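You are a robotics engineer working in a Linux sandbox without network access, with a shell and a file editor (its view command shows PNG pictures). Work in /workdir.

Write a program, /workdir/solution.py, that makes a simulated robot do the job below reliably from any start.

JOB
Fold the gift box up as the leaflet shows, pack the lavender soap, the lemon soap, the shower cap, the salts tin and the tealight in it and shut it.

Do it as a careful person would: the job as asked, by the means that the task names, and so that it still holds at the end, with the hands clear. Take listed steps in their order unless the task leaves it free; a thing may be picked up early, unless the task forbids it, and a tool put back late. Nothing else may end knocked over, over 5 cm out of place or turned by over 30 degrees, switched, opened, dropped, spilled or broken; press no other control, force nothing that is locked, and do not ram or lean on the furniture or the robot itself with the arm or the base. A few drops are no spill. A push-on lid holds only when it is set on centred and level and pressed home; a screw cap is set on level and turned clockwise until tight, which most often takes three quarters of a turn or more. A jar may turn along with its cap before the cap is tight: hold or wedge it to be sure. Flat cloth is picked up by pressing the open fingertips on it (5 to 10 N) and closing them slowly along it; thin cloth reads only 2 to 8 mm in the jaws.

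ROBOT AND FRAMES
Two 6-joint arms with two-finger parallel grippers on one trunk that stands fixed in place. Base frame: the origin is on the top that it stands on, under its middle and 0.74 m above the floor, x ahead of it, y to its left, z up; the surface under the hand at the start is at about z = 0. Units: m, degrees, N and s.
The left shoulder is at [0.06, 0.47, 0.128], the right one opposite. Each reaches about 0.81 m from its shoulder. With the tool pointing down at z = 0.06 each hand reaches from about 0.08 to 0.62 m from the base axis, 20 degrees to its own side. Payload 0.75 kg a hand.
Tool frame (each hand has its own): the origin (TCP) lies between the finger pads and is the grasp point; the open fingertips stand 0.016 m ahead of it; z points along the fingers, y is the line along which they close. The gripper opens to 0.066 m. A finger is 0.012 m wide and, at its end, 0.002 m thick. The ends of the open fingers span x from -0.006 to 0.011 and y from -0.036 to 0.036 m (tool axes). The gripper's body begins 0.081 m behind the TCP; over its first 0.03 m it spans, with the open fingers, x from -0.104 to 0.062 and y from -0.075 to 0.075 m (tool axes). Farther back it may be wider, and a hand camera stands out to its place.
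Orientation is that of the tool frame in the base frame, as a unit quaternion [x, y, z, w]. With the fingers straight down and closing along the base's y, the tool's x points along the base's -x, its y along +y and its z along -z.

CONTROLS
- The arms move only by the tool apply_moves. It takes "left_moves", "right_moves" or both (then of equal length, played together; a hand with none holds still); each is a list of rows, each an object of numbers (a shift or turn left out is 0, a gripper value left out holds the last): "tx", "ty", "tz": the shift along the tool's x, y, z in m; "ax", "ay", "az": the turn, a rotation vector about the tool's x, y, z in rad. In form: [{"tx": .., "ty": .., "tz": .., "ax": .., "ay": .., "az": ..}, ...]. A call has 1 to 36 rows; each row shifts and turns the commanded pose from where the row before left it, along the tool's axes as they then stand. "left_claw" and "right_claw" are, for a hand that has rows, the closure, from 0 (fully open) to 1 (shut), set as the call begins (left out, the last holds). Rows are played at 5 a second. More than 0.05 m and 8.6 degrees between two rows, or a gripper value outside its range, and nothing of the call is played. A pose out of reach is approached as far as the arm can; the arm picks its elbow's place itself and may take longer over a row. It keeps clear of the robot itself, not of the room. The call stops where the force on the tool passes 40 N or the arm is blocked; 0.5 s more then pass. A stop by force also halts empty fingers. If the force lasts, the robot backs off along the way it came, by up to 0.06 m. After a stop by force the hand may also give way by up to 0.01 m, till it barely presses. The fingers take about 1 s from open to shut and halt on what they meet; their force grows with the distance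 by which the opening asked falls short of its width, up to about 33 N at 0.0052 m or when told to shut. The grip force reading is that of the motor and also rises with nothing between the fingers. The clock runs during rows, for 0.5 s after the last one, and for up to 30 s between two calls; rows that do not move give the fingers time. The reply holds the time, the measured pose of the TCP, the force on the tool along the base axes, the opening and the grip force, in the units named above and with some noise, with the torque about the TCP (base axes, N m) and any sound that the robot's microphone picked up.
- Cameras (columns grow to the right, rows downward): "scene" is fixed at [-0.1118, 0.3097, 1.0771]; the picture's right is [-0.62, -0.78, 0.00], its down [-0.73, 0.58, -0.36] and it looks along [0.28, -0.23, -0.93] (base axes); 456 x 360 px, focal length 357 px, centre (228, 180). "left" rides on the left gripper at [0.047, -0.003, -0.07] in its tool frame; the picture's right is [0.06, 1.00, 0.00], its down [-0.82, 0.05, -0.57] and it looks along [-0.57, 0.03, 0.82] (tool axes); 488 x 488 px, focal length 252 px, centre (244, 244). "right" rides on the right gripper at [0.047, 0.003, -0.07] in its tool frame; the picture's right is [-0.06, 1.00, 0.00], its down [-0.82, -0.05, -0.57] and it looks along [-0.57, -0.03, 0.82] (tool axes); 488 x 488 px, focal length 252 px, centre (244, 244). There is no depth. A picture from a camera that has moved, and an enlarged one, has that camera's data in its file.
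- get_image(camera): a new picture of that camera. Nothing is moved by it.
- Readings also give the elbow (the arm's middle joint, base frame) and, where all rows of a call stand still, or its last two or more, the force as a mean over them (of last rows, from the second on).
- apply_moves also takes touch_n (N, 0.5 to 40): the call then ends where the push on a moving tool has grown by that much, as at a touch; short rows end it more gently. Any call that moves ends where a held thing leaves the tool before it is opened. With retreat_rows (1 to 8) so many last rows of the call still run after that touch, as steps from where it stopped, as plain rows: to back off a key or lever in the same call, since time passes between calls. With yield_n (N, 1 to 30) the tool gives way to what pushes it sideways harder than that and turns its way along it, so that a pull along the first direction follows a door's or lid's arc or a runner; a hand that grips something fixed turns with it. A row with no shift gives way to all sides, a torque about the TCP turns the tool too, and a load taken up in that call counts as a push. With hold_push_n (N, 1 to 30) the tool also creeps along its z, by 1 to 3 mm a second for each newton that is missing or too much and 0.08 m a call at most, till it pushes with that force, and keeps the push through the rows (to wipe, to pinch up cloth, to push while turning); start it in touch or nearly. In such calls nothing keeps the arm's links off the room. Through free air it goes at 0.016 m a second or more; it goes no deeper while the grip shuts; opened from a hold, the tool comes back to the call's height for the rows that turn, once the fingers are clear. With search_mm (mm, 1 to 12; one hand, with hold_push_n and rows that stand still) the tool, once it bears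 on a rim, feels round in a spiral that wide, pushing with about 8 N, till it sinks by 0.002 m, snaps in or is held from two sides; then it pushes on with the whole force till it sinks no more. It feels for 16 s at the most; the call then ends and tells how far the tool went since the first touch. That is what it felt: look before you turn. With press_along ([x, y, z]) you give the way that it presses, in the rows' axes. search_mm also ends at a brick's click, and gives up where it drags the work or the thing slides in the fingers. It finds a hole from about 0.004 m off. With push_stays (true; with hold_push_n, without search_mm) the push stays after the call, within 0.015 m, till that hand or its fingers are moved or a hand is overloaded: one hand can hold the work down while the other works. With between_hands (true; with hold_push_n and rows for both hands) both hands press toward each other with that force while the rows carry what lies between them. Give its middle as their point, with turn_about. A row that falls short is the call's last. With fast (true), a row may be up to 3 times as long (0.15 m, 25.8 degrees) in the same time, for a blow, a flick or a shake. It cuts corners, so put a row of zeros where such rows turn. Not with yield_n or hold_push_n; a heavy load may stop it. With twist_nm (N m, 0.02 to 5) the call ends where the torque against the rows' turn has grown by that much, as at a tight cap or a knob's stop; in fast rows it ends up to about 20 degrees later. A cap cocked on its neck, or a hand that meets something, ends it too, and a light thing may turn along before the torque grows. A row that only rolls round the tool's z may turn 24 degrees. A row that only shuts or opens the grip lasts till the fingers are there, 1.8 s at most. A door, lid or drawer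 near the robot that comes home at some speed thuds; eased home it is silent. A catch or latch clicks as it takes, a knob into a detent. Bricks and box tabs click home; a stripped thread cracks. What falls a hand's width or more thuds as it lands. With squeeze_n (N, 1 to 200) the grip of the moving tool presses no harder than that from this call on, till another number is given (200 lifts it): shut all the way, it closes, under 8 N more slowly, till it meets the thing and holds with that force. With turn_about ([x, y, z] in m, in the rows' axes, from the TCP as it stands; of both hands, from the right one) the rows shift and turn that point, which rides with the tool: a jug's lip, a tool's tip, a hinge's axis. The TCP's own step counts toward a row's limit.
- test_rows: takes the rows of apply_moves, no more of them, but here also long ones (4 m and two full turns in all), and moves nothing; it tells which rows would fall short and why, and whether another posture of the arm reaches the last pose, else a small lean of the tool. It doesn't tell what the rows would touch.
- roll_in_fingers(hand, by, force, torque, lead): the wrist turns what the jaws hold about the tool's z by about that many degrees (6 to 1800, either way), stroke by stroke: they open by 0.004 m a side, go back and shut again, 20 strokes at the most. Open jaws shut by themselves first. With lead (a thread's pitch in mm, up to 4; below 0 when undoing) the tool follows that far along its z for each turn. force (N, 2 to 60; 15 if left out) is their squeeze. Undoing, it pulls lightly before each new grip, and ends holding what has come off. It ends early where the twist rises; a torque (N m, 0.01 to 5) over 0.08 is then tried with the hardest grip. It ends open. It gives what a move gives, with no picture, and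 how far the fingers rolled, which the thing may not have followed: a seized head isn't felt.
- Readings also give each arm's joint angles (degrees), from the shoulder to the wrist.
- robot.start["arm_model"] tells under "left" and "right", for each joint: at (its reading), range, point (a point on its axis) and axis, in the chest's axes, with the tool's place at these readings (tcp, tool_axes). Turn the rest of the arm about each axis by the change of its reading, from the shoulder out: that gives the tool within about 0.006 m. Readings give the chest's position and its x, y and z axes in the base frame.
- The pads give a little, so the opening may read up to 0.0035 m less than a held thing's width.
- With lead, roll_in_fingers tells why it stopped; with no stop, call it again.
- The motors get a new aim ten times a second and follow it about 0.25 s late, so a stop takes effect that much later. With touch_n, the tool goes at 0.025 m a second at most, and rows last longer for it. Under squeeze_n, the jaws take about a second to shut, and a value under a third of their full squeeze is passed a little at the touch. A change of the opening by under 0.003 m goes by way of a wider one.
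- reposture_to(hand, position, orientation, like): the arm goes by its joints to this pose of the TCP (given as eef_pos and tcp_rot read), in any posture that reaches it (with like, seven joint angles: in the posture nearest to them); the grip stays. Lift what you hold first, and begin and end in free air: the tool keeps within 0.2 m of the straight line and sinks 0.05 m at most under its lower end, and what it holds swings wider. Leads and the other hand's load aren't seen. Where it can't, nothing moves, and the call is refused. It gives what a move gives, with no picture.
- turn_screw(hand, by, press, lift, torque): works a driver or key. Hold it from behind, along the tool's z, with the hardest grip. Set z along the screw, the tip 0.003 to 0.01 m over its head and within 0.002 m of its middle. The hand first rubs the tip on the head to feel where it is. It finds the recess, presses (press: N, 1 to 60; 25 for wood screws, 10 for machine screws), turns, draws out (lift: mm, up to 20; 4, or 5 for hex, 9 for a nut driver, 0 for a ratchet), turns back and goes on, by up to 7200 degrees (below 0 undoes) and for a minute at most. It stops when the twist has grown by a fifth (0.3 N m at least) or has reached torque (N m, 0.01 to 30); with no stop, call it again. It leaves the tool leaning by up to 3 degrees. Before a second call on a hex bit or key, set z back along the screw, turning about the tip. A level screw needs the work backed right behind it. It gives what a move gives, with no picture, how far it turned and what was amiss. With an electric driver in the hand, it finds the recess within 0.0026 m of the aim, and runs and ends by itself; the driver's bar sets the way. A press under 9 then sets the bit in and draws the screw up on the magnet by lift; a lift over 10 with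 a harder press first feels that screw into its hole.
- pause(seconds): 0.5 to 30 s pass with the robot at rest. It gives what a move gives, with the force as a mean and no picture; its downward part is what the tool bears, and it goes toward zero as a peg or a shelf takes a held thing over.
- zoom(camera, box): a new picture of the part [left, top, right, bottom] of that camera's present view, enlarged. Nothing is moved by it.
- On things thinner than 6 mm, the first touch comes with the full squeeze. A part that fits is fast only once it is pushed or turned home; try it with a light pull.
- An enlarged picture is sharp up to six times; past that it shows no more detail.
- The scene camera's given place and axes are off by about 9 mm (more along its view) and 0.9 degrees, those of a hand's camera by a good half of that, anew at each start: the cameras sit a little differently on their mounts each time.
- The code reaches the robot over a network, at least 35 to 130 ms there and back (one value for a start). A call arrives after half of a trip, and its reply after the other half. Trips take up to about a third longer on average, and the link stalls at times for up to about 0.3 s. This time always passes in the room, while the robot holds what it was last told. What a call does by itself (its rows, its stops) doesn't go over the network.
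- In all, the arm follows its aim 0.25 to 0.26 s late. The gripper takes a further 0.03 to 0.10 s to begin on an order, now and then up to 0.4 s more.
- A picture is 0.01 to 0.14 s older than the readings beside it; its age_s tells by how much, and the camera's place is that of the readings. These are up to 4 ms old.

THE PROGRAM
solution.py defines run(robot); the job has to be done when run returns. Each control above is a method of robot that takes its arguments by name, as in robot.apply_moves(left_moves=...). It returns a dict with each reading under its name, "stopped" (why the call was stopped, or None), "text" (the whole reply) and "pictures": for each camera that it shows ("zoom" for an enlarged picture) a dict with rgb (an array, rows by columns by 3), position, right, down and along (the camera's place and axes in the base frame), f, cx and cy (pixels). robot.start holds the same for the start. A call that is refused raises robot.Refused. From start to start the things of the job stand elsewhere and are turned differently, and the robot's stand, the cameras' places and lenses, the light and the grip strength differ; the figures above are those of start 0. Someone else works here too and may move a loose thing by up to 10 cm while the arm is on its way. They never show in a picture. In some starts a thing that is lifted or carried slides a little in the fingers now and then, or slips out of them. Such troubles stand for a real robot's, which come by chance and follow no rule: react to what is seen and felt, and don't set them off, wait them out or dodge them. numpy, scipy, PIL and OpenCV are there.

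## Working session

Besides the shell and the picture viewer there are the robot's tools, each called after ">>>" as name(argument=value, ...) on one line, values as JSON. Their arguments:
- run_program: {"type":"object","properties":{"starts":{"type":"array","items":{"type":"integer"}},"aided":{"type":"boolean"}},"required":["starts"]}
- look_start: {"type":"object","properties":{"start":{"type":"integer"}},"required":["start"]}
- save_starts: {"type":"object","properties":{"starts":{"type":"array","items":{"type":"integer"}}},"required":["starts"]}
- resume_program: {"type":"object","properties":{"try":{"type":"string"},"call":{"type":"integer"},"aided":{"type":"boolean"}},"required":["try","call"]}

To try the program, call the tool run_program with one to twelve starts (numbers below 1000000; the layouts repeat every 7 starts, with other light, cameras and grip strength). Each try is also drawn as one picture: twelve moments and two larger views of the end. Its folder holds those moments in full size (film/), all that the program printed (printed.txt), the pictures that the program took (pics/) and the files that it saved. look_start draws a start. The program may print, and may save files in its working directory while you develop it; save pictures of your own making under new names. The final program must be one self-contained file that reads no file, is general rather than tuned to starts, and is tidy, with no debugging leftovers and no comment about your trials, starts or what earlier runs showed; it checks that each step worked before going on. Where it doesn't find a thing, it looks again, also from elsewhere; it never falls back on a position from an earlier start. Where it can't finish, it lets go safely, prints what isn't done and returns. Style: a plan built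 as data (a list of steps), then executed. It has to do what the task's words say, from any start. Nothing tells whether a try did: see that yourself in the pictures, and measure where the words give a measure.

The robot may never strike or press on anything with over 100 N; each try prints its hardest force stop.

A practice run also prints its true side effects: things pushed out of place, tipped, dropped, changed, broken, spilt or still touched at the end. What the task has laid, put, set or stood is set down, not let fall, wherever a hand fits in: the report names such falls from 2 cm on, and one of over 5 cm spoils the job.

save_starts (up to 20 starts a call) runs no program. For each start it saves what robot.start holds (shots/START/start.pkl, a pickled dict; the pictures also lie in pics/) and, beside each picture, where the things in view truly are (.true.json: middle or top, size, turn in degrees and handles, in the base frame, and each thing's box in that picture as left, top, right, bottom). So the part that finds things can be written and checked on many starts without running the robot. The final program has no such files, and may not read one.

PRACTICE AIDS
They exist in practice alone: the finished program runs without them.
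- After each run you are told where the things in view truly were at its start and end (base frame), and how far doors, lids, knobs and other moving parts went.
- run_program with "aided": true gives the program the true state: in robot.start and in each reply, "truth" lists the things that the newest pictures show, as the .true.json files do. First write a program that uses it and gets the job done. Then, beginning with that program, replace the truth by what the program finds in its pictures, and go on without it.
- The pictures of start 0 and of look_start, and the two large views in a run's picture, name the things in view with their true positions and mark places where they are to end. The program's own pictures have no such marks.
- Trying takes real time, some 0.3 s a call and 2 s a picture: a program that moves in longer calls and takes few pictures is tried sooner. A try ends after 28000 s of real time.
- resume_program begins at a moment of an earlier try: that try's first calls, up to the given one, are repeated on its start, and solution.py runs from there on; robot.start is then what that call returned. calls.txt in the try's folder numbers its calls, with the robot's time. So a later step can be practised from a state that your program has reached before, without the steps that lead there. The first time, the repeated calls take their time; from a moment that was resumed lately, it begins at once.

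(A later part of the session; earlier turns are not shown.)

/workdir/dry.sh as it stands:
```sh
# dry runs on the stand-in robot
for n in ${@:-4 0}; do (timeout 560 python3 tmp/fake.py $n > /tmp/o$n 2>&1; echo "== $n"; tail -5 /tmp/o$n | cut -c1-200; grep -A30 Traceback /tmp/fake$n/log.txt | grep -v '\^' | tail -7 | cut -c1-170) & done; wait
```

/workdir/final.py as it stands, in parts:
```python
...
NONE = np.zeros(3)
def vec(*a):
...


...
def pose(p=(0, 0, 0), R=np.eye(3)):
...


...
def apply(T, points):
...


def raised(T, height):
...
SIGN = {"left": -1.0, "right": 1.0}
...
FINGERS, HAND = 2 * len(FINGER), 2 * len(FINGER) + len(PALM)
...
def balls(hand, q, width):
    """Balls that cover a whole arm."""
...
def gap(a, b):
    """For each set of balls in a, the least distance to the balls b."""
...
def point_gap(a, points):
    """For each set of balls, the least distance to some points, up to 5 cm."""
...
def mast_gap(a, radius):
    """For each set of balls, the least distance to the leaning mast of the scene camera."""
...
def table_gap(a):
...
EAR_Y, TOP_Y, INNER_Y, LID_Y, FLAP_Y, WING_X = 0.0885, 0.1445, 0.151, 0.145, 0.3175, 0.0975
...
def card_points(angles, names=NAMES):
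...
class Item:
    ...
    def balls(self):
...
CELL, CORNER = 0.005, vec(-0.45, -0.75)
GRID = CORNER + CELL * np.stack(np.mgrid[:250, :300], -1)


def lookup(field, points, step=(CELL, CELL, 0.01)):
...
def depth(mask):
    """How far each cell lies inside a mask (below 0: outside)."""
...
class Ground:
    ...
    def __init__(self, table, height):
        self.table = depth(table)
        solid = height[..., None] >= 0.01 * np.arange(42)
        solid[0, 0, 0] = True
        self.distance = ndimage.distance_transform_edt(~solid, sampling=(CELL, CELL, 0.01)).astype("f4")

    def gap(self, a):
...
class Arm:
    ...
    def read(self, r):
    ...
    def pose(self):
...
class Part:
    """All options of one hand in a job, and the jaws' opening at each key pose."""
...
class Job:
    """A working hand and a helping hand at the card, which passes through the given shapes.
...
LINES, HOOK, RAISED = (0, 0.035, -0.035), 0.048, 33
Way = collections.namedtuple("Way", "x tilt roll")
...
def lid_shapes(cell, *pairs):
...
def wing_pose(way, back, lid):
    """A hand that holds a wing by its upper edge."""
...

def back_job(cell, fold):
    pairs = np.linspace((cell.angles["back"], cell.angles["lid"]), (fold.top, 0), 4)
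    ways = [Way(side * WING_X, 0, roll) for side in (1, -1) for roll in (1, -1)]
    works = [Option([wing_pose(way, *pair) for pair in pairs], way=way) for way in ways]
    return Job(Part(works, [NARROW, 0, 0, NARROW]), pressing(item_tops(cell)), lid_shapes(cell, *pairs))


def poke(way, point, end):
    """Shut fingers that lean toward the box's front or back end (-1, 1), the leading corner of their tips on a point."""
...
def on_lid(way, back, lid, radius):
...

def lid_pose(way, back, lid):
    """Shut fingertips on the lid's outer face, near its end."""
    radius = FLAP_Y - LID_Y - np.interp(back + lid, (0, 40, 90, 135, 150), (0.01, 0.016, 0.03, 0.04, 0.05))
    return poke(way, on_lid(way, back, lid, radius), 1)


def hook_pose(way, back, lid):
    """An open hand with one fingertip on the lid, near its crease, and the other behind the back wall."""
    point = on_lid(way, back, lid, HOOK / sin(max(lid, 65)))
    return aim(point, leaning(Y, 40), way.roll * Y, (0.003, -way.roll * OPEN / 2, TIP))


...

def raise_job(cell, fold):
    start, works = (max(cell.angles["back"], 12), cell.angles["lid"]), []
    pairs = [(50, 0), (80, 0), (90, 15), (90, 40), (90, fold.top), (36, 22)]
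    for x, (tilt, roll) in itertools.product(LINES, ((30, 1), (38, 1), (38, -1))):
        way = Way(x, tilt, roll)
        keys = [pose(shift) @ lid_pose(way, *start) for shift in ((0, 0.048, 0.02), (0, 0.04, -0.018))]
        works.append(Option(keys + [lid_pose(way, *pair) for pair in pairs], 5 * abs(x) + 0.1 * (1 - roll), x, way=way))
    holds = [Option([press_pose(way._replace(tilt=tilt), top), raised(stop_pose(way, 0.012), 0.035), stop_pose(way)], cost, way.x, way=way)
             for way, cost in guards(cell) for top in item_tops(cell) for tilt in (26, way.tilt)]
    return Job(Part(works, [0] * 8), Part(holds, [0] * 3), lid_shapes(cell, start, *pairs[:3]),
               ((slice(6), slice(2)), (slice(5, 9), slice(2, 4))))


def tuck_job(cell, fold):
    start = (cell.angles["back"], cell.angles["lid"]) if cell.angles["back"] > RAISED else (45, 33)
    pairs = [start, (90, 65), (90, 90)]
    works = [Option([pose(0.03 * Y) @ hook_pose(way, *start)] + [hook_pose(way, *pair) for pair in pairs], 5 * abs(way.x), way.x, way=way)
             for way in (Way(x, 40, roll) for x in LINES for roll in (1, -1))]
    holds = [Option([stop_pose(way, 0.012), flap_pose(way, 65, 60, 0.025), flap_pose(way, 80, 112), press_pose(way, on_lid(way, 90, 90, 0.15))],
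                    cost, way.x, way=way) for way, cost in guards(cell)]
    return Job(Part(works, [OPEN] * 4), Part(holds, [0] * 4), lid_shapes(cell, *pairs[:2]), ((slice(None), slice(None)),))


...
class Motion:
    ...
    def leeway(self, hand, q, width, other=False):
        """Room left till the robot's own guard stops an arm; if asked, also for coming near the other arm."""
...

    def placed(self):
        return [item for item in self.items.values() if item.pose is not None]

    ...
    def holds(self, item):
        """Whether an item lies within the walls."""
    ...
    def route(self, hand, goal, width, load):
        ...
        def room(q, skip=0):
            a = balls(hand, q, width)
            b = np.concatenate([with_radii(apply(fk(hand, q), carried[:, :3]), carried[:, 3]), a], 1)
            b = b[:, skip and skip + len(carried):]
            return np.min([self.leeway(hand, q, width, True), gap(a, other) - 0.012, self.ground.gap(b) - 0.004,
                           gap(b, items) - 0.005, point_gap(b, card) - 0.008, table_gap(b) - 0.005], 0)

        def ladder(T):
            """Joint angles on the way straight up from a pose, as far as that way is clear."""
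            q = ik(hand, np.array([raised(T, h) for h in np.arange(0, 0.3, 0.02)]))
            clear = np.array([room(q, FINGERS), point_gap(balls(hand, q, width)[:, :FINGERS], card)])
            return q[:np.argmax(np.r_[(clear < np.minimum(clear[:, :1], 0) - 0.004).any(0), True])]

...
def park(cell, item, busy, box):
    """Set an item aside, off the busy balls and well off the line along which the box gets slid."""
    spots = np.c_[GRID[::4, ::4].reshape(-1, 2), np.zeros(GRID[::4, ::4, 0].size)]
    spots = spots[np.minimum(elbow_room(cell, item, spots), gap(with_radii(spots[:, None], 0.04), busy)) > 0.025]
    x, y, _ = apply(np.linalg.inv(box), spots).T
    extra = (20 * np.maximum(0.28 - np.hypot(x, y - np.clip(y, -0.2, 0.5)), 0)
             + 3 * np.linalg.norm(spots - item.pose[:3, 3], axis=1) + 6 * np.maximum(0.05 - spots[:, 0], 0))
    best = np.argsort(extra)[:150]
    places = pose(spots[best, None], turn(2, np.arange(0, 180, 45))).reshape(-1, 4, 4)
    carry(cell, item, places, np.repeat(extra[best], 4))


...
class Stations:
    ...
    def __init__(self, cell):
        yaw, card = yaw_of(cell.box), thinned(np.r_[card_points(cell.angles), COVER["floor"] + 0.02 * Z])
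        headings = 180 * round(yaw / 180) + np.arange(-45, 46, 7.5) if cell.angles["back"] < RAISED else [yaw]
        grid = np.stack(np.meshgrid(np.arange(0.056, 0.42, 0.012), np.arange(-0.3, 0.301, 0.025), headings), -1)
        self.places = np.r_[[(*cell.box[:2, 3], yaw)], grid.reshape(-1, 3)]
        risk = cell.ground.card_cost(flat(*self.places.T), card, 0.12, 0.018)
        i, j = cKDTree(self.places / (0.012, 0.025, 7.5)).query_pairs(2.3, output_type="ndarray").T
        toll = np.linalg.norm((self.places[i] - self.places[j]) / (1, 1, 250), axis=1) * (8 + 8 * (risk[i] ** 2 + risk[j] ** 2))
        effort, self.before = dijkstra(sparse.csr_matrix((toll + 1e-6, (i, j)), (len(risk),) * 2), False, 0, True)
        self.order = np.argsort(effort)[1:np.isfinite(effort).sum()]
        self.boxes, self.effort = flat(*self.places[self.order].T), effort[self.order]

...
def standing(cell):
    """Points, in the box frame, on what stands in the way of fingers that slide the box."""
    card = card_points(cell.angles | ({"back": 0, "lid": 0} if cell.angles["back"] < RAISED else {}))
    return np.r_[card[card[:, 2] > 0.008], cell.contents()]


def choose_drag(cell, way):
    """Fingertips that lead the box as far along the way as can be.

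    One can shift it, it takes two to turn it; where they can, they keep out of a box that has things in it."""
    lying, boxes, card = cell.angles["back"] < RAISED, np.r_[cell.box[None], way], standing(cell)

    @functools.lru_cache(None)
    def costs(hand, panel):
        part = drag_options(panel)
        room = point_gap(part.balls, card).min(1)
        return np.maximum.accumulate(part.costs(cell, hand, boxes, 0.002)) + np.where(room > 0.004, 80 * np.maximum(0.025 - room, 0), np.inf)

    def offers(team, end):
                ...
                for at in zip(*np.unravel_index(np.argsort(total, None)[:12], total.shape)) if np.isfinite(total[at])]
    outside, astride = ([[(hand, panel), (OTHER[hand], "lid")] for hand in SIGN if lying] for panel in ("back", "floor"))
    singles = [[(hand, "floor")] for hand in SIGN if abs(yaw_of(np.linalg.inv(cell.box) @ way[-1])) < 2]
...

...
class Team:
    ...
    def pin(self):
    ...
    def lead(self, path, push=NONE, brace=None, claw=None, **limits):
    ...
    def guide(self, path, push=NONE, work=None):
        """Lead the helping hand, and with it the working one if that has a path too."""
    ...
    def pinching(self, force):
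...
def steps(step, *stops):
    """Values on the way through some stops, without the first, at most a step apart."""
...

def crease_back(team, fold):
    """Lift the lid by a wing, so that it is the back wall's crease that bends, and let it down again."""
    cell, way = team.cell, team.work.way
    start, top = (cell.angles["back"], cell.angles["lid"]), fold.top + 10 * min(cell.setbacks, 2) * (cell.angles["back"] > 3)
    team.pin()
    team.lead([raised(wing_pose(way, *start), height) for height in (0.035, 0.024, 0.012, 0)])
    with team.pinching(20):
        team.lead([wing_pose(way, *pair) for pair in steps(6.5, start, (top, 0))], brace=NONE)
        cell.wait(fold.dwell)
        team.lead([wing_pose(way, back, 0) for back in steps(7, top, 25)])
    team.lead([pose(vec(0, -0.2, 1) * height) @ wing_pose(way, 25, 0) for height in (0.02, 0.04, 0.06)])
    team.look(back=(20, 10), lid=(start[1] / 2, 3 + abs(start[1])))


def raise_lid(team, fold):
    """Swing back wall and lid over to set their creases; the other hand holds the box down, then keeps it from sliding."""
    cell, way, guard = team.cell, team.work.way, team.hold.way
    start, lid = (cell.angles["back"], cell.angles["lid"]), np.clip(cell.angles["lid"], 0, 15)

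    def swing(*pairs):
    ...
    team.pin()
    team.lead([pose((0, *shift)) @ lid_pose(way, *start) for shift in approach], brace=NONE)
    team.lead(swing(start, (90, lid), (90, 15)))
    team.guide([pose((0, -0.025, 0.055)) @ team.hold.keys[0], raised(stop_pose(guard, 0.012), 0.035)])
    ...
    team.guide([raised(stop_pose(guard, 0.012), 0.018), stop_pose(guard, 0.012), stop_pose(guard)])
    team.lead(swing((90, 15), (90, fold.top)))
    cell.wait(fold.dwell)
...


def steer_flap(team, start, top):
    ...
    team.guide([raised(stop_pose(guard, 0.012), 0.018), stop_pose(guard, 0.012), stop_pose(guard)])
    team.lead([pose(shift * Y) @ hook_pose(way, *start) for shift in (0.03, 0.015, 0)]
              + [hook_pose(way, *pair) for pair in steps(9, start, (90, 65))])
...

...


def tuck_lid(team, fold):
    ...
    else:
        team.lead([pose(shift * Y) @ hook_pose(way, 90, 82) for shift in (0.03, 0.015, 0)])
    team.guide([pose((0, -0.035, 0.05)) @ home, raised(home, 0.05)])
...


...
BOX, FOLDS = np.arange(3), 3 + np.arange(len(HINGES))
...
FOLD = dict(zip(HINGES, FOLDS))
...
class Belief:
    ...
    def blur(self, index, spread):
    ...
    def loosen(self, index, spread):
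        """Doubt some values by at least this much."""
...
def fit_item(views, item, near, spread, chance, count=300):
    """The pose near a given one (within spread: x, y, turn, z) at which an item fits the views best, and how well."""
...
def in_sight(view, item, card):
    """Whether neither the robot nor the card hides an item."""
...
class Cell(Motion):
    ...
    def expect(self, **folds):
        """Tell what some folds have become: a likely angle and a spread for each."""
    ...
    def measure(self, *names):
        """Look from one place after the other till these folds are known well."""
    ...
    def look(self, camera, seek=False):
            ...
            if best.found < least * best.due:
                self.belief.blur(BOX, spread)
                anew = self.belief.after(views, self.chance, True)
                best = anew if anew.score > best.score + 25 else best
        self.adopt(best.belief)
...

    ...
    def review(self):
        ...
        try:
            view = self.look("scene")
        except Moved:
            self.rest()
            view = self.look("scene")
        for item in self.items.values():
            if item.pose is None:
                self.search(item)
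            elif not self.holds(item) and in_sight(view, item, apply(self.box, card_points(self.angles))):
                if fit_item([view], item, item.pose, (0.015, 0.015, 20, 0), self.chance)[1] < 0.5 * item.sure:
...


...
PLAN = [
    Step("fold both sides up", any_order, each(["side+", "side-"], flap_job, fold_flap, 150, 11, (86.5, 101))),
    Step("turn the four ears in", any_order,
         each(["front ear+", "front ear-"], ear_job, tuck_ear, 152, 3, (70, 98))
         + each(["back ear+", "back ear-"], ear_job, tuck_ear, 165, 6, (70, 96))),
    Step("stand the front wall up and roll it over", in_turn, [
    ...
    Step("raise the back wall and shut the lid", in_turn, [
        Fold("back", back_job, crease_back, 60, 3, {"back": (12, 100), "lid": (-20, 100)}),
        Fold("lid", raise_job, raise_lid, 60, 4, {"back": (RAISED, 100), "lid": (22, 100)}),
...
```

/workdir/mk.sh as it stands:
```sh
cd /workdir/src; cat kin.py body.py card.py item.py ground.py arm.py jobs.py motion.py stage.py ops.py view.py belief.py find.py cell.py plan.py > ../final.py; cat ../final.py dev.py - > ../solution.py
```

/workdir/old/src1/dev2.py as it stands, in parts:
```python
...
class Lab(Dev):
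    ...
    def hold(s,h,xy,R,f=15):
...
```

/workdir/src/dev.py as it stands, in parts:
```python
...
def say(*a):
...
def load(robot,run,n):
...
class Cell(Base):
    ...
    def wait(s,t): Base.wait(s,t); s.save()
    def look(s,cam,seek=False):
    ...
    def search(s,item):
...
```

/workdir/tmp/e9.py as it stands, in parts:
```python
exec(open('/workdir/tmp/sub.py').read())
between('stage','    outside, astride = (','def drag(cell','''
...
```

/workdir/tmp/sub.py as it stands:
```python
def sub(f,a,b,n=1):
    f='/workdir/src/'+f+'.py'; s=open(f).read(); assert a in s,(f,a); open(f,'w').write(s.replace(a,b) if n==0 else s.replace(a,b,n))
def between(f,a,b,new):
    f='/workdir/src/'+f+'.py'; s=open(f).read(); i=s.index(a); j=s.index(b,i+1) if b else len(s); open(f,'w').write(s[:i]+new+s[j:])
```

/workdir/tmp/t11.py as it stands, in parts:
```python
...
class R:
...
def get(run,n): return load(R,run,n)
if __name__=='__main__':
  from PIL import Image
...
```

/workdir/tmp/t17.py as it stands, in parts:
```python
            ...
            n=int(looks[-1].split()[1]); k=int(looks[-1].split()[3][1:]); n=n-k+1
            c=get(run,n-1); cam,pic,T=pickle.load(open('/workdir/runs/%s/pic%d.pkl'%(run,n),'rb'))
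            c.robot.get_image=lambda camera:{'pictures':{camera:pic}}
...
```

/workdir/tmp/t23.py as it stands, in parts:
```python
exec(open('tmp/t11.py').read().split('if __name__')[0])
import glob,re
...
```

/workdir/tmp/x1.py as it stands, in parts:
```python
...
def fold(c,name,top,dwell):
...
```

```bash
cd /workdir; cat src/belief.py
```

```text
# ---------------------------------------------------------------- what is believed, and how surely
BOX, FOLDS = np.arange(3), 3 + np.arange(len(HINGES))
MOUNT = {camera: 17 + 6 * k + np.arange(6) for k, camera in enumerate(("left", "right", "scene"))}
OFFSET = {hand: 35 + 12 * k + np.arange(6) for k, hand in enumerate(SIGN)}
SWAY = {hand: OFFSET[hand] + 6 for hand in SIGN}
SWAYING = vec(0.06, 0.12, 0.12, 0.15, 0.2, 0.2)
FOLD = dict(zip(HINGES, FOLDS))
WIDEST = vec(*[145 if name.startswith("side") else 120 for name in HINGES])  # no crease stays bent farther
SURE, LOOSE = 3.8, 7  # degrees of doubt under which a fold is known, and over which it may be anywhere


def twists(points, axes):
    """The twists of turns by one degree about these axes."""
    return np.radians(np.c_[axes, np.cross(points, axes)])


def shifts(directions):
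    return np.c_[0 * directions, directions]


def finger_edges(width):
    """Points on the fingertips' outline as a hand's camera sees it, in the tool frame, and their directions."""
    lines = [((0.0087, 0.0004, 0), -X, (0.002, 0.008, 5)), ((-0.0013, 0.0004, 0), vec(-0.341, 0.09, -1), (0.003, 0.035, 10)),
             ((0.0087, 0.0021, 0), vec(-0.203, -0.431, 1), (-0.003, -0.028, 10))]
    edges = np.array([(vec(0, width / 2, 0.0156) + corner + t * way, way) for corner, way, span in lines for t in np.linspace(*span)])
    return np.r_[edges[:, 0], edges[:, 0] * (1, -1, 1)], np.r_[-edges[:, 1], edges[:, 1] * (1, -1, 1)]


class Outcome(collections.namedtuple("Outcome", "belief score found due")):
    @property
    def good(self):
        return self.found > 0.7 * self.due + 3


class Belief:
    """A Kalman filter over the box's pose, the folds, the cameras' mounts and the errors of the joints."""

    def __init__(self, start):
        self.x, spread = np.zeros(59), np.zeros(59)
        spread[BOX], spread[FOLDS], spread[MOUNT["scene"]] = (0.03, 0.03, 4), 0.1, [0.008, 0.008, 0.014] + [0.9] * 3
        self.mounts, self.last, self.former, self.locked = {}, {}, np.zeros(59), np.zeros(59, bool)
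        for hand in SIGN:
            spread[MOUNT[hand]], spread[OFFSET[hand]], spread[SWAY[hand]] = [0.004, 0.004, 0.006] + [0.35] * 3, (1.3, 0.7, 0.7, 3, 1.6, 2.5), SWAYING
            tool = pose(start[hand + "_eef_pos"], Rotation.from_quat(start[hand + "_tcp_rot"]).as_matrix())
            self.mounts[hand], self.last[hand] = np.linalg.inv(tool) @ camera_pose(start["pictures"][hand]), ik(hand, tool)
        self.P = np.diag(spread ** 2)

    def view(self, camera, picture):
        view = View(camera, picture)
        view.given = view.pose
        if camera in SIGN:
            view.q = ik(camera, view.given @ np.linalg.inv(self.mounts[camera]))
        self.aim(view, self.x)
        return view

    def tool(self, view, x):
        return fk(view.camera, view.q + x[OFFSET[view.camera]] + x[SWAY[view.camera]])

    def aim(self, view, x):
        """Put a view's camera where it truly is; returns what moves it, and by which twists."""
        mount, hand = x[MOUNT[view.camera]], view.camera
        place, index, moves = view.given, MOUNT[view.camera], np.zeros((0, 6))
        if hand in SIGN:
            points, axes, tool = chain(hand, view.q + x[OFFSET[hand]] + x[SWAY[hand]])
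            place, index = tool @ self.mounts[hand], np.r_[index, OFFSET[hand], SWAY[hand]]
            moves = np.tile(twists(points, axes), (2, 1))
        view.pose = place @ pose(mount[:3], expm(np.radians(mount[3:])))
        return index, np.r_[shifts(place[:3, :3].T), twists(view.pose[:3, 3], place[:3, :3].T), moves]

    @property
    def doubt(self):
        return np.sqrt(np.diag(self.P))

    def set(self, index, mean, spread):
        """Forget what was believed of some values."""
        self.former[index] = np.where(self.doubt[index] < LOOSE, self.x[index], self.former[index])
        self.P[index], self.P[:, index] = 0, 0
        self.x[index], self.P[index, index] = mean, np.square(spread)

    def blur(self, index, spread):
        self.P[index, index] += np.square(spread)

    def loosen(self, index, spread):
        """Doubt some values by at least this much."""
        self.P[index, index] = np.maximum(self.P[index, index], np.square(spread) * ~self.locked[index])

    def move(self, hand, q):
        """The part of the joints' errors that depends on the posture fades as the arm moves on."""
        kept, index = 0.95 * np.exp(-np.linalg.norm(q - self.last[hand]) / 40), SWAY[hand]
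        self.x[index] *= kept
        self.P[index] *= kept
        self.P[:, index] *= kept
        self.blur(index, SWAYING * np.sqrt(1 - kept ** 2))
        self.last[hand] = q

    def places(self, x):
        return flat(*x[BOX]) @ np.array(list(frames(dict(zip(HINGES, x[FOLDS]))).values()))

    def edges(self, view, x, rims):
        """Where pieces of the card's edges lie in a view, their normals, and how each value moves them."""
        places = self.places(x)
        index, moves = self.aim(view, x)
        points, directions = rim_points(places, rims)
        uv, normals = view.normals(points, directions)
        leverage = view.leverage(points, normals)
        pivots, axes = rim_points(places, CREASES)
        J = np.zeros((len(uv), len(x)))
        J[:, BOX] = leverage @ np.r_[shifts(np.array([X, Y])), twists(places[0, :3, 3], Z[None])].T
        J[:, FOLDS] = leverage @ twists(pivots, axes).T * MOVED_BY[rims[:, 0].astype(int)]
        if view.camera not in SIGN:
            J[:, FOLDS] *= self.doubt[FOLDS] > LOOSE
        J[:, index] = -leverage @ moves.T
        return uv, normals, J

    def solve(self, x, J, misses, noise, scale):
        """The values that best fit misses measured at x, with little heed to those beyond scale; and their covariance."""
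        known, step = np.linalg.inv(self.P), 0 * x
        for _ in range(4):
            weights = 1 / noise ** 2 / (1 + ((misses - J @ step) / scale) ** 2) ** 2
            information = known + (J.T * weights) @ J
            step = np.linalg.solve(information, J.T @ (weights * misses) + known @ (self.x - x))
            scale = np.maximum(0.7 * scale, 1.2)
        return x + step, np.linalg.inv(information)

    def settle(self, view, x, P, rounds):
        """Fit the card's edges to a view, beginning at x and seeking as far as P suggests."""
        for k, share in enumerate(rounds):
            if k % 2 == 0:
                self.aim(view, x)
                rims = visible_rims(view, self.places(x))
            uv, normals, J = self.edges(view, x, rims)
            reach = np.clip(share * np.sqrt(((J @ P) * J).sum(1)), 2.5, 40)
            misses, found = find_steps(view.tint, view.teal, view.clear, uv, normals, reach)
            noise = np.hypot(0.4, 0.0004 * np.linalg.norm(J[:, MOUNT[view.camera][:3]], axis=1)) * max(1, found.sum() / 25) ** 0.5
            x, fitted = self.solve(x, J[found], misses[found], noise[found], reach[found])
        return x, fitted

    def sight_fingers(self, views, width):
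        """Find a hand camera's place on the gripper from the outline of the open fingertips."""
        view, index = copy.copy(views[0]), MOUNT[views[0].camera]
        light = np.max([v.rgb.max(2) for v in views], 0)
        points, directions = finger_edges(width)
        x = self.x
        for reach in (30, 20, 10, 5, 3, 3):
            moves = self.aim(view, x)[1][:6]
            tool = self.tool(view, x)
            uv, normals = view.normals(apply(tool, points), directions @ tool[:3, :3].T)
            misses, found = find_steps(-light, ramp(light, 115, 70), 1 + 0 * light, uv, normals, np.full(len(uv), reach))
            J = np.zeros((len(uv), len(x)))
            J[:, index] = -view.leverage(apply(tool, points), normals) @ moves.T
            x, P = self.solve(x, J[found], misses[found], 0.8, reach)
        if found.mean() > 0.7:
            self.x, self.P = x, P
        return found.mean()

    def judge(self, view, x):
        """How well values explain a view: as a score, and for each panel by how many edges fit, and how many should."""
        self.aim(view, x)
        places = self.places(x)
        rims = visible_rims(view, places)
        uv, normals, J = self.edges(view, x, rims)
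        reach = 1.5 + 0.0007 * np.linalg.norm(J[:, MOUNT[view.camera][:3]], axis=1)
        found = find_steps(view.tint, view.teal, view.clear, uv, normals, reach)[1]
        pixels = view.pixels(11 if view.camera in SIGN else 7)
        teal = cast(places, view.pose[:3, 3], view.rays(pixels))[1]
        agreement = (sample(view.clear, pixels) * (2 * sample(view.teal, pixels) - 1)) @ teal
        step, loose = x - self.x, FOLDS[self.doubt[FOLDS] > LOOSE]
        step[loose] = np.minimum(np.abs(step[loose]), self.doubt[loose] * np.sqrt(6 + np.abs(step / self.doubt)[loose]))
        score = 1.4 * found.sum() - 0.4 * len(found) + agreement - step @ np.linalg.solve(self.P, step)
        score -= 20 * np.maximum(np.maximum(x[FOLDS] - WIDEST, -70 - x[FOLDS]), 0).sum()
        return score, *(np.bincount(rims[:, 0].astype(int), counted, len(NAMES)) for counted in (found, None))

    def promise(self, view, fold):
        """How well a fold would be known from a view, if all is as it is believed to be."""
        self.aim(view, self.x)
        J = self.edges(view, self.x, visible_rims(view, self.places(self.x)))[2][:, np.r_[BOX, fold]]
        return 1 / np.linalg.inv(0.1 * J.T @ J + np.diag(vec(0.003, 0.003, 1, 20) ** -2))[-1, -1]

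    def fit(self, view, chance, seek):
        """The best of several fits to a view; folds in doubt are tried at all angles, one after the other."""
        doubt, narrow = self.doubt, np.ones(len(self.x))
        narrow[FOLDS], narrow[BOX] = 6 / doubt[FOLDS], (0.012, 0.012, 4) / doubt[BOX]
        P = self.P * np.outer(*[np.minimum(narrow, 1)] * 2)
        loose = np.isin(np.arange(len(doubt)), FOLDS) & (doubt > LOOSE)

        def best(guesses, rounds):
            fits = [(self.settle(view, guess, P, rounds)[0], guess) for guess in guesses]
            return max(fits, key=lambda fit: self.judge(view, fit[0])[0])

        def in_view(x, panel):
            return sample(view.clear, view.project(apply(self.places(x)[panel], COVER[NAMES[panel]]))).any()
        guesses = [self.x, np.where(loose, self.former, self.x)][:1 + loose.any()]
        for x in guesses[:] if seek else []:
            self.aim(view, x)
            box = seek_box([view], dict(zip(HINGES, x[FOLDS])), x[BOX], 2.5 * doubt[BOX] + (0.03, 0.03, 6), chance)
            guesses.append(np.r_[box, x[len(BOX):]])
        x, start = best(guesses + list(chance.multivariate_normal(self.x, P, 2)), (2.2, 1.4, 0.8, 0.4))
        for j in np.flatnonzero(loose):
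            self.aim(view, x)
            guesses = np.tile(np.where(loose, x, start if seek else self.x), (18, 1))
            guesses[:, j] = np.linspace(-55, WIDEST[j - FOLDS[0]] - 3, len(guesses))
            x = best([x] + [guess for guess in guesses if in_view(guess, j - FOLDS[0] + 1)], (1.6, 0.7))[0]
        x, P = self.settle(view, x, P, (1.2, 0.6, 0.3, 0.1, 0))
        return x, P, self.judge(view, x)

    def take(self, view, chance, seek):
        """Take in a view if it fits; returns its score, the number of edges that fit, and of those that should."""
        x, P, (score, found, due) = self.fit(view, chance, seek)
        amiss = FOLDS[(due[1:] > 9) & (found[1:] < 0.3 * due[1:]) & (self.doubt[FOLDS] < LOOSE) & ~self.locked[FOLDS]]
        if view.camera in SIGN and 0 < len(amiss) < 4:
            trial = copy.deepcopy(self)
            trial.set(amiss, self.x[amiss], 10)
            other = trial.fit(view, chance, seek)
            if other[2][0] > score + 8:
                self.set(amiss, self.x[amiss], 10)
                x, P, (score, found, due) = other
        if found.sum() > 0.5 * due.sum() + 2:
            before, spread, loose = self.x, self.doubt, self.doubt[FOLDS] > LOOSE
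            shown = found @ MOVED_BY > np.maximum(5, 0.55 * due @ MOVED_BY)
            self.x, self.P = x, P
            self.set(FOLDS[loose & ~shown], before[FOLDS[loose & ~shown]], spread[FOLDS[loose & ~shown]])
            if view.camera not in SIGN:
                self.loosen(FOLDS[loose], LOOSE + 1)
        return score, found.sum(), due.sum()

    def after(self, views, chance, seek=False):
        """The belief after these views, with its score and the numbers of edges that fit and that should."""
        new, total = copy.deepcopy(self), np.zeros(3)
        for view in views:
            if view.camera in SIGN:
                new.move(view.camera, view.q)
            total += new.take(view, chance, seek)
        return Outcome(new, *total)


CREASES = np.array([(NAMES.index(name), *PANELS[name][1], CARD / 2, *PANELS[name][2], 0) for name in HINGES])
```

```bash
cd /workdir; cat > tmp/e10.py <<'E'
exec(open('/workdir/tmp/sub.py').read())
# wall
sub('ground','''GRID = CORNER + CELL * np.stack(np.mgrid[:250, :300], -1)
''','''GRID = CORNER + CELL * np.stack(np.mgrid[:250, :300], -1)
ROOM = (GRID[..., 0] > -0.25) & (GRID[..., 0] < 0.6)  # a plain wall looks like the table, so the arms keep within this
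''')
sub('ground','''        self.table = depth(table)
        solid = height[..., None] >= 0.01 * np.arange(42)
        solid[0, 0, 0] = True
''','''        self.table = depth(table)
        solid = np.where(ROOM, height, 1)[..., None] >= 0.01 * np.arange(42)
''')
# route margins
sub('motion','''            return np.min([self.leeway(hand, q, width, True), gap(a, other) - 0.012, self.ground.gap(b) - 0.004,
                           gap(b, items) - 0.005, point_gap(b, card) - 0.008, table_gap(b) - 0.005], 0)''',
'''            return np.min([self.leeway(hand, q, width, True), mast_gap(a, 0.036), gap(a, other) - 0.012, self.ground.gap(b) - 0.004,
                           gap(b, items) - 0.005, point_gap(b, card) - 0.01, table_gap(b) - 0.005], 0)''')
sub('motion','point_gap(balls(hand, q, width)[:, :FINGERS], card)])','point_gap(balls(hand, q, width)[:, :FINGERS], card) - 0.012])')
sub('motion','''    def placed(self):''','''    @property
    def lying(self):
        """Whether back wall and lid are down on the table, or nearly."""
        return self.angles["back"] + self.angles["lid"] < 28

    def placed(self):''')
sub('stage','if cell.angles["back"] < RAISED else [yaw]','if cell.lying else [yaw]')
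sub('stage','if cell.angles["back"] < RAISED else {}))','if cell.lying else {}))')
sub('stage','lying, boxes, card = cell.angles["back"] < RAISED, np.r_','boxes, card = np.r_')
sub('stage','for hand in SIGN if lying]','for hand in SIGN if cell.lying]')
sub('stage','''6 * np.maximum(0.05 - spots[:, 0], 0))''','''6 * np.maximum(0.05 - spots[:, 0], 0)
             + 0.3 * cell.setbacks * cell.chance.random(len(spots)))''')
# hook from farther behind
sub('jobs','[pose(0.03 * Y) @ hook_pose(way, *start)]','[pose(0.06 * Y) @ hook_pose(way, *start)]')
sub('ops','hook_pose(way, *start) for shift in (0.03, 0.015, 0)]','hook_pose(way, *start) for shift in (0.06, 0.045, 0.03, 0.015, 0)]')
sub('ops','hook_pose(way, 90, 82) for shift in (0.03, 0.015, 0)]','hook_pose(way, 90, 82) for shift in (0.06, 0.045, 0.03, 0.015, 0)]')
# soft creases
between('jobs','def back_job','    ways = [Way(side','''def back_bend(cell, fold):
    """How far back wall and lid are bent by a wing; if the back wall will not stay up by itself, the lid shares the bend."""
    return (fold.top, 0) if cell.setbacks < 2 else (32, 36)


def back_job(cell, fold):
    pairs = np.linspace((cell.angles["back"], cell.angles["lid"]), back_bend(cell, fold), 4)
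''')
between('jobs','def lid_pose','def hook_pose','''def lid_pose(way, back, lid, down=0):
    """Shut fingertips on the lid's outer face: near its end, or so many percent of the way down to its crease."""
    radius = FLAP_Y - LID_Y - np.interp(back + lid, (0, 40, 90, 135, 150), (0.01, 0.016, 0.03, 0.04, 0.05))
    return poke(way, on_lid(way, back, lid, radius * (1 - down / 100)), 1)


def raising(cell):
    """The stops on the way up; a lid whose crease is bent already gives way, so the fingers go down it and push the back wall."""
    back, lid = cell.angles["back"], cell.angles["lid"]
    if lid < 14:
        return [(back, lid, 0), (50, max(lid, 0), 0), (90, max(lid, 0), 0), (90, 15, 0)]
    return [(back, lid, 0), (max(back, 36), 38, 0), (max(back, 42), 36, 100), (92, 25, 105), (90, 25, 0)]


''')
between('jobs','def raise_job','    for x, (tilt','''def raise_job(cell, fold):
    (start, *stops), works = raising(cell), []
    start, pairs = (max(start[0], 14 - start[1]), start[1]), stops + [(90, 40), (90, fold.top), (36, 22)]
''')
sub('jobs','''    return Job(Part(works, [0] * 8), Part(holds, [0] * 3), lid_shapes(cell, start, *pairs[:3]),
               ((slice(6), slice(2)), (slice(5, 9), slice(2, 4))))''','''    return Job(Part(works, [0] * (2 + len(pairs))), Part(holds, [0] * 3), lid_shapes(cell, start, *[stop[:2] for stop in stops]),
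               ((slice(-3), slice(2)), (slice(-4, None), slice(2, 4))))''')
between('ops','def crease_back','def raise_lid','''def crease_back(team, fold):
    """Lift the lid by a wing, so that it is the back wall's crease that bends, and let it down again."""
    cell, way = team.cell, team.work.way
    start, top = (cell.angles["back"], cell.angles["lid"]), back_bend(cell, fold)
    end = 0.42 * vec(*top)
    team.pin()
    team.lead([raised(wing_pose(way, *start), height) for height in (0.035, 0.024, 0.012, 0)])
    with team.pinching(20):
        team.lead([wing_pose(way, *pair) for pair in steps(6.5, start, top)], brace=NONE)
        cell.wait(fold.dwell)
        team.lead([wing_pose(way, *pair) for pair in steps(7, top, end)])
    team.lead([pose(vec(0, -0.2, 1) * height) @ wing_pose(way, *end) for height in (0.02, 0.04, 0.06)])
    team.look(back=(0.8 * end[0], 10), lid=(end[1] + start[1] / 2, 3 + abs(start[1]) + end[1]))


''')
sub('ops','''    start, lid = (cell.angles["back"], cell.angles["lid"]), np.clip(cell.angles["lid"], 0, 15)
''','''    stops = raising(cell)
''')
sub('ops','lid_pose(way, *start) for shift in approach]','lid_pose(way, *stops[0]) for shift in approach]')
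sub('ops','team.lead(swing(start, (90, lid), (90, 15)))','team.lead(swing(*stops))')
sub('ops','team.lead(swing((90, 15), (90, fold.top)))','team.lead(swing(stops[-1][:2], (90, fold.top)))')
sub('plan','{"back": (12, 100), "lid": (-20, 100)}','{"back,lid": (12, 200)}')
# seek the lid anew as well
sub('cell','''                self.belief.blur(BOX, spread)
''','''                self.belief.blur(BOX, spread)
                self.belief.loosen([FOLD["back"], FOLD["lid"]], 15 * (self.angles["back"] + self.angles["lid"] > 8))
''')
sub('cell','''            view = self.look("scene")
        for item in self.items.values():
            if item.pose is None:
                self.search(item)
            elif not self.holds(item) and in_sight(view, item, apply(self.box, card_points(self.angles))):
                if fit_item([view], item, item.pose, (0.015, 0.015, 20, 0), self.chance)[1] < 0.5 * item.sure:
                    self.search(item)''','''            view = self.look("scene")
        for item in self.items.values():
            if item.pose is None:
                self.search(item)
            elif not self.holds(item) and in_sight(view, item, apply(self.box, card_points(self.angles))):
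                if fit_item([view], item, item.pose, (0.015, 0.015, 20, 0), self.chance)[1] < 0.5 * item.sure:
                    self.search(item)
        self.measure("back", "lid")''')
E
python3 tmp/e10.py; sh mk.sh </dev/null; cat > tmp/t24.py <<'E'
# replay a look: run state cam pic...
exec(open('tmp/t11.py').read().split('if __name__')[0])
import os
os.chdir('/tmp')
def replay(run,n,cam,seek=False):
    c=get(run,n); pics=[k for k in range(n+1,n+4) if os.path.exists('/workdir/runs/%s/pic%d.pkl'%(run,k))]
    T={}
    def get_image(camera):
        for k in pics:
            cm,pic,t=pickle.load(open('/workdir/runs/%s/pic%d.pkl'%(run,k),'rb'))
            if cm==camera: return {'pictures':{camera:pic},'truth':list(t.values())}
        raise KeyError(camera)
    R.get_image=staticmethod(get_image); c.reply={'t':0}
    S.say=lambda *a:sys.stdout.write(' '.join(map(str,a))+'\n')
    c.look(cam,seek); return c
if __name__=='__main__':
    for a in sys.argv[1:]:
        run,n,cam=a.split(':'); replay(run,int(n),cam)
E
python3 tmp/t24.py 087_start26:640:right 087_start26:721:scene 087_start26:730:right 087_start26:734:scene
```

```text
 * 642 right x2 0.95 box 199 29 151 e(3 1 -0.1) back=15~1(11.0) lid=30~2(35.5) 6s
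 * 722 scene x1 0.94 box 216 45 155 e(3 0 0.2) back=-8~8(-0.0) lid=9~8(0.0) 3s
 * 732 right x2 0.97 box 196 55 173 e(3 1 -0.5) lid=3~6(3.3) 8s
 * 735 scene x1 0.98 box 195 54 173 e(2 0 -0.1) back=-5~8() lid=8~8(3.3) 3s
```

```bash
cd /workdir; cat mk.sh; sh dry.sh 4 2; echo "def run(robot): resume(robot,'087_start26',649,6)" | sh mk.sh; tail -3 solution.py
```

```text
cd /workdir/src; cat kin.py body.py card.py item.py ground.py arm.py jobs.py motion.py stage.py ops.py view.py belief.py find.py cell.py plan.py > ../final.py; cat ../final.py dev.py - > ../solution.py
== 4
The box is folded, packed and shut.
ok sim 994 cpu 42.9
== 2
The box is folded, packed and shut.
ok sim 1177 cpu 76.1
        for step in PLAN[first:last]: perform(c,step)
    except Exception as e: say(traceback.format_exc()); print('CRASH',repr(e))
def run(robot): resume(robot,'087_start26',649,6)
```

>>> resume_program(try="087_start26", call=649, aided=true)

```text
start 26: the program crashed; ended at 1526 s after 0 calls; force stops 1, the hardest at 40 N; side effects: none; picture: runs/088_start26/film.png
truly, at the start (base frame, m): gift box middle [0.124, 0.208, 0.002], turned 151.0 degrees; lavender soap middle [0.123, -0.231, 0.01], turned -55.0 degrees; gift box inside top [0.123, 0.206, 0.003], turned 151.0 degrees; lemon soap middle [0.263, -0.229, 0.01], turned -5.0 degrees; shower cap middle [0.236, -0.352, 0.009], turned 2.0 degrees; salts tin middle [0.196, -0.109, 0.01], turned -120.0 degrees; tealight middle [0.018, -0.215, 0.009], turned -128.0 degrees; socket cup middle [0.32, -0.11, 0.018], turned -98.0 degrees; gift box left back ear middle [0.179, 0.043, 0.002], turned to 0.0 degrees (shut 90.0, open 0.0); gift box left side middle [0.236, 0.146, 0.002], turned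 to 0.0 degrees (shut 90.0, open 0.0); leaflet middle [0.462, 0.185, 0.133], turned -82.0 degrees; gift box left lid wing middle [0.113, -0.055, 0.002], turned to 0.0 degrees (shut 90.0, open 0.0); gift box left front ear middle [0.293, 0.249, 0.002], turned to -0.0 degrees (shut 90.0, open 0.0); gift box back wall middle [0.067, 0.104, 0.002], turned to -0.0 degrees (shut 90.0, open 0.0); gift box lid middle [0.012, 0.005, 0.002], turned to 0.0 degrees (shut 90.0, open 0.0); gift box front wall middle [0.181, 0.311, 0.002], turned to -0.0 degrees (shut 90.0, open 0.0)
truly, at the end (base frame, m): gift box middle [0.201, 0.032, 0.002], turned 157.0 degrees; lavender soap middle [0.239, -0.043, 0.013], turned 58.0 degrees; gift box inside top [0.2, 0.03, 0.003], turned 157.0 degrees; lemon soap middle [0.15, -0.016, 0.013], turned 59.0 degrees; shower cap middle [0.264, 0.04, 0.012], turned -34.0 degrees; salts tin middle [0.208, 0.065, 0.013], turned -46.0 degrees; tealight middle [0.202, -0.019, 0.012], turned -145.0 degrees; gift box wall top middle [0.236, 0.113, 0.055], turned to 87.0 degrees (shut 90.0, open 0.0); gift box right back ear middle [0.098, -0.024, 0.028], turned to 82.7 degrees (shut 90.0, open 0.0); gift box right side middle [0.108, 0.072, 0.028], turned to 89.9 degrees (shut 90.0, open 0.0); gift box inner wall middle [0.234, 0.109, 0.029], turned to 92.3 degrees (shut 90.0, open 0.0); gift box back wall middle [0.154, -0.077, 0.002], turned to -0.0 degrees (shut 90.0, open 0.0); gift box front wall middle [0.237, 0.116, 0.028], turned to 89.4 degrees (shut 90.0, open 0.0); gift box left side middle [0.318, -0.019, 0.004], turned to 4.5 degrees (shut 90.0, open 0.0); gift box left back ear middle [0.271, -0.127, 0.004], turned to 0.9 degrees (shut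 90.0, open 0.0); socket cup middle [0.326, -0.121, 0.018], turned -94.0 degrees
truly, parts that move: gift box left back ear turns from 90 (shut) to 0 (open) degrees: 0 at the start, 0 to 0.9 on the way, 0.9 at the end; gift box left side turns from 90 (shut) to 0 (open) degrees: 0 at the start, 0 to 4.6 on the way, 4.5 at the end; gift box left lid wing turns from 90 (shut) to 0 (open) degrees: 0 at the start, 0 to 172 on the way, 88.2 at the end; gift box left front ear turns from 90 (shut) to 0 (open) degrees: -0 at the start, -1.1 to 0.6 on the way, -0 at the end; gift box back wall turns from 90 (shut) to 0 (open) degrees: -0 at the start, -0.7 to 14.3 on the way, -0 at the end; gift box lid turns from 90 (shut) to 0 (open) degrees: 0 at the start, -0.1 to 5.4 on the way, 0 at the end; gift box front wall turns from 90 (shut) to 0 (open) degrees: -0 at the start, -0 to 91 on the way, 89.4 at the end; gift box inner wall turns from 90 (shut) to 0 (open) degrees: -0 at the start, -0 to 109.7 on the way, 92.3 at the end
Traceback (most recent call last):
  File "solution.py", line 2704, in run
    def run(robot): resume(robot,'087_start26',649,6)
                    ~~~~~~^^^^^^^^^^^^^^^^^^^^^^^^^^^
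  File "solution.py", line 2700, in resume
    c=load(robot,run,n)
  File "solution.py", line 2632, in load
    c=Cell(robot); d=pickle.load(open('/workdir/runs/%s/st%d.pkl'%(run,n),'rb')); c.__dict__.update(d); c.robot.n=n
  File "solution.py", line 2643, in __init__
    def __init__(s,robot): Base.__init__(s,Counter(robot)); s.t0=time.time()
                           ~~~~~~~~~~~~~^^^^^^^^^^^^^^^^^^
  File "solution.py", line 2243, in __init__
    self.belief, self.free = Belief(robot.start), None
                             ~~~~~~^^^^^^^^^^^^^
  File "solution.py", line 1879, in __init__
    self.mounts[hand], self.last[hand] = np.linalg.inv(tool) @ camera_pose(start["pictures"][hand]), ik(hand, tool)
                                                                           ~~~~~~~~~~~~~~~~~^^^^^^
KeyError: 'left'
```

```bash
cd /workdir; for s in 27 32 26 30 31; do echo "== $s"; grep -B9 -A4 "SEARCH" runs/087_start$s/log.txt | cut -c1-130; done
```

```text
== 27
  71 l t196 at 139 405 69 err -0.3 -0.8 3.6 F -2 2 0 w65.5     
 * sees True 0.98 tea(-5 3 0 0)
  73 l t200 at 140 408 37 err -0.4 0.3 1.9 F 0 0 1 w65.5     
  74 l t202 at 140 408 5 err -0.2 0.7 -0.1 F 1 -1 1 w65.5 s-2    
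  75 l t204 at 141 406 6 err 1.2 -1 0.9 F 0 1 0 w15.4 s-2    
  76 l t205 at 140 409 4 err -0.3 1.3 -1 F -1 0 0 w0.0 s-2    
  77 l t207 at 140 407 5 err 0.4 -0.5 -0.1 F -1 1 0 w65.4 s-2    
  78 l t209 at 140 406 76 err -0.4 -1 0.9 F 1 -2 -1 w65.4 s-2    
  79 r t212 at 104 -6 147 err -0.8 -1.1 -2 F 1 1 0 w26.1 s-1    
SEARCH tealight tea(-5 4 0 0)
  found 1.00 tea(-5 1 0 0)
!!! fold both sides up: the tealight is not in the fingers
  83 l t215 at 138 408 145 err -1.8 0.6 0.4 F 1 2 -2 w65.4 s-2    
 * 84 scene x1 0.98 box 171 -201 3 e(5 -1 1.1) 0s
== 32
GRASP shower cap left to 210 -80
  458 l t1039 at -69 514 69 err 1.7 -2.5 1.9 F 0 -1 -2 w66.1     
 * sees True 0.93 sho(3 -2 0 -1)
  460 l t1041 at -73 513 38 err 1.1 -1.9 0.7 F 0 1 1 w66.1     
  461 l t1043 at -73 513 9 err 1.5 -1.8 1.8 F -1 0 1 w66.1 s-1    
  462 l t1045 at -73 514 7 err 1.1 -1.1 0.6 F -1 2 -1 w15.9 s-1    
  463 l t1047 at -74 514 8 err 0.7 -1.1 0.9 F -1 0 0 w0.0 s-1    
  464 l t1048 at -74 514 7 err 0.1 -1.3 0.5 F 1 1 -2 w65.6 s-1    
  465 l t1051 at -71 514 78 err 3.2 -1.5 1.3 F 1 0 -2 w65.6 s-1    
SEARCH shower cap sho(9 -3 0 -2)
  found 0.63 sho(4 -1 0 -1)
!!! pack the five items: the shower cap is not in the fingers
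  469 l t1054 at -73 513 148 err 1.3 -1.8 1.6 F 1 0 0 w65.6 s-1    
 * 470 scene x1 0.97 box 252 -54 -7 e(1 -1 -0.9) 0s
== 26
 * 509 right x1 0.92 box 199 24 151 e(2 -2 -0.6) flap=65~1(63.6) 2s
RESULT flap 64.6~0.6 63.6 OK
STEP pack the five items 509
 * 510 scene x1 0.97 box 198 27 152 e(1 1 -0.4) 0s
PART shower cap pack 510 t1182 real1638  box 198 27 152 e(1 1 -0.4)
  511 l t1186 at 27 163 37 err -1.3 1.6 -1.4 F -3 4 -1 w0.2 s-1    
GRASP shower cap right to 246 35
  512 r t1192 at -209 315 63 err 4.1 -0.7 -2.5 F -1 -1 1 w66.2     
 * sees False 0.04 sho(-16 -74 0 -1)
SEARCH shower cap sho(-16 -74 0 -1)
  found 0.85 sho(2 2 0 1)
GRASP shower cap right to 246 35
  517 r t1195 at -191 239 64 err 2.3 -1.8 -1.4 F 0 3 -1 w66.2     
 * sees True 0.98 sho(2 0 0 -0)
== 30
 * sees True 0.99 lem(3 5 1 0)
  314 r t760 at -434 387 32 err -1.2 1.2 0.3 F -2 -1 1 w41.2     
  315 r t762 at -433 386 7 err -0.4 0.7 0.4 F 4 3 4 w41.2 s-0    
  316 r t764 at -433 385 7 err -0.7 0 0.2 F 0 1 0 w52.0 s-0    
  317 r t766 at -433 384 73 err -0.5 -1 1.3 F 1 1 -1 w52.0 s-0    
 * sees True 0.99 lem(4 4 0 1)
GRASP salts tin right to 430 -150
  319 r t774 at -309 383 62 err 0.2 -0.5 -2.5 F -1 0 -1 w65.8     
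 * sees False 0.02 sal(18 85 0 0)
SEARCH salts tin sal(18 85 0 0)
  found 0.80 sal(3 5 0 0)
GRASP salts tin right to 430 -150
  324 r t778 at -308 464 64 err 0 -1.5 -1.2 F -1 -1 0 w65.8     
 * sees True 0.98 sal(4 5 0 0)
== 31
  429 l t1009 at -291 226 6 err 4 -2.6 1.1 F -1 3 3 w41.3 s3    
  431 l t1023 at 52 40 79 err 4.1 -0.8 5.9 F -1 2 -1 w41.3     
 * 433 left x2 0.81 box 186 -50 -15 e(9 -2 -0.3) 5s
 * sees False 0.30 lem(6 -6 -1 -0)
  434 l t1031 at 50 40 37 err 1.9 -1.1 3.8 F -1 2 0 w41.3     
  435 l t1033 at 49 39 8 err 1.1 -1.4 -0.3 F -1 1 6 w41.3 s-4    
  436 l t1034 at 48 40 8 err 0.3 -0.5 0.1 F -2 2 -2 w52.1 s-4    
  437 l t1036 at 50 39 74 err 2.1 -1.3 0.7 F -2 3 0 w52.1 s-4    
 * sees False 0.25 lem(4 -5 0 -0)
SEARCH lemon soap lem(4 -5 0 -0)
  443 l t1049 at 36 366 294 err 0.1 4.6 -5.4 F 1 -1 0 w66.2     
  445 r t1055 at 191 -197 297 err 1.7 0.5 -2.2 F 0 -1 -3 w65.7     
  448 l t1060 at -42 292 302 err 1.6 3.1 -2.4 F 1 -1 1 w66.2     
  450 r t1065 at 83 -174 301 err -0.6 0.9 -3.1 F 0 1 1 w65.7     
```

```bash
cd /workdir; cat > tmp/knock.py <<'E'
_raise=raise_lid; KN=[0]
def raise_lid(team,fold):
    _raise(team,fold); c=team.cell
    if not KN[0] and int(c.robot.start['pictures']['scene']['rgb'].sum())%2:
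        KN[0]=1; say('KNOCK'); g=team.hold.way._replace(tilt=30)
        team.lead([pose((0,0.1,0.08))@lid_pose(team.work.way,36,22)])
        team.guide([poke(g,vec(0,y,z),-1) for y,z in ((-0.11,0.11),(-0.08,0.14),(-0.04,0.15),(0,0.15),(0.04,0.15),(0.08,0.15),(0.12,0.15),(0.15,0.145),(0.18,0.14),(0.2,0.13),(0.215,0.115))])
        team.guide([poke(g,vec(0,y,z),-1) for y,z in ((0.19,0.14),(0.15,0.16),(0.11,0.17),(0.07,0.17))])
        c.expect(back=(14,12),lid=(30,10))
PLAN[-1].parts[1].action=raise_lid
E
sh mk.sh < tmp/knock.py; sh dry.sh 4 2; grep -c KNOCK /tmp/fake[24]/log.txt
```

```text
== 4
The box is folded, packed and shut.
ok sim 1078 cpu 48.2
== 2
The box is folded, packed and shut.
ok sim 1244 cpu 76.4
/tmp/fake2/log.txt:1
/tmp/fake4/log.txt:1
```

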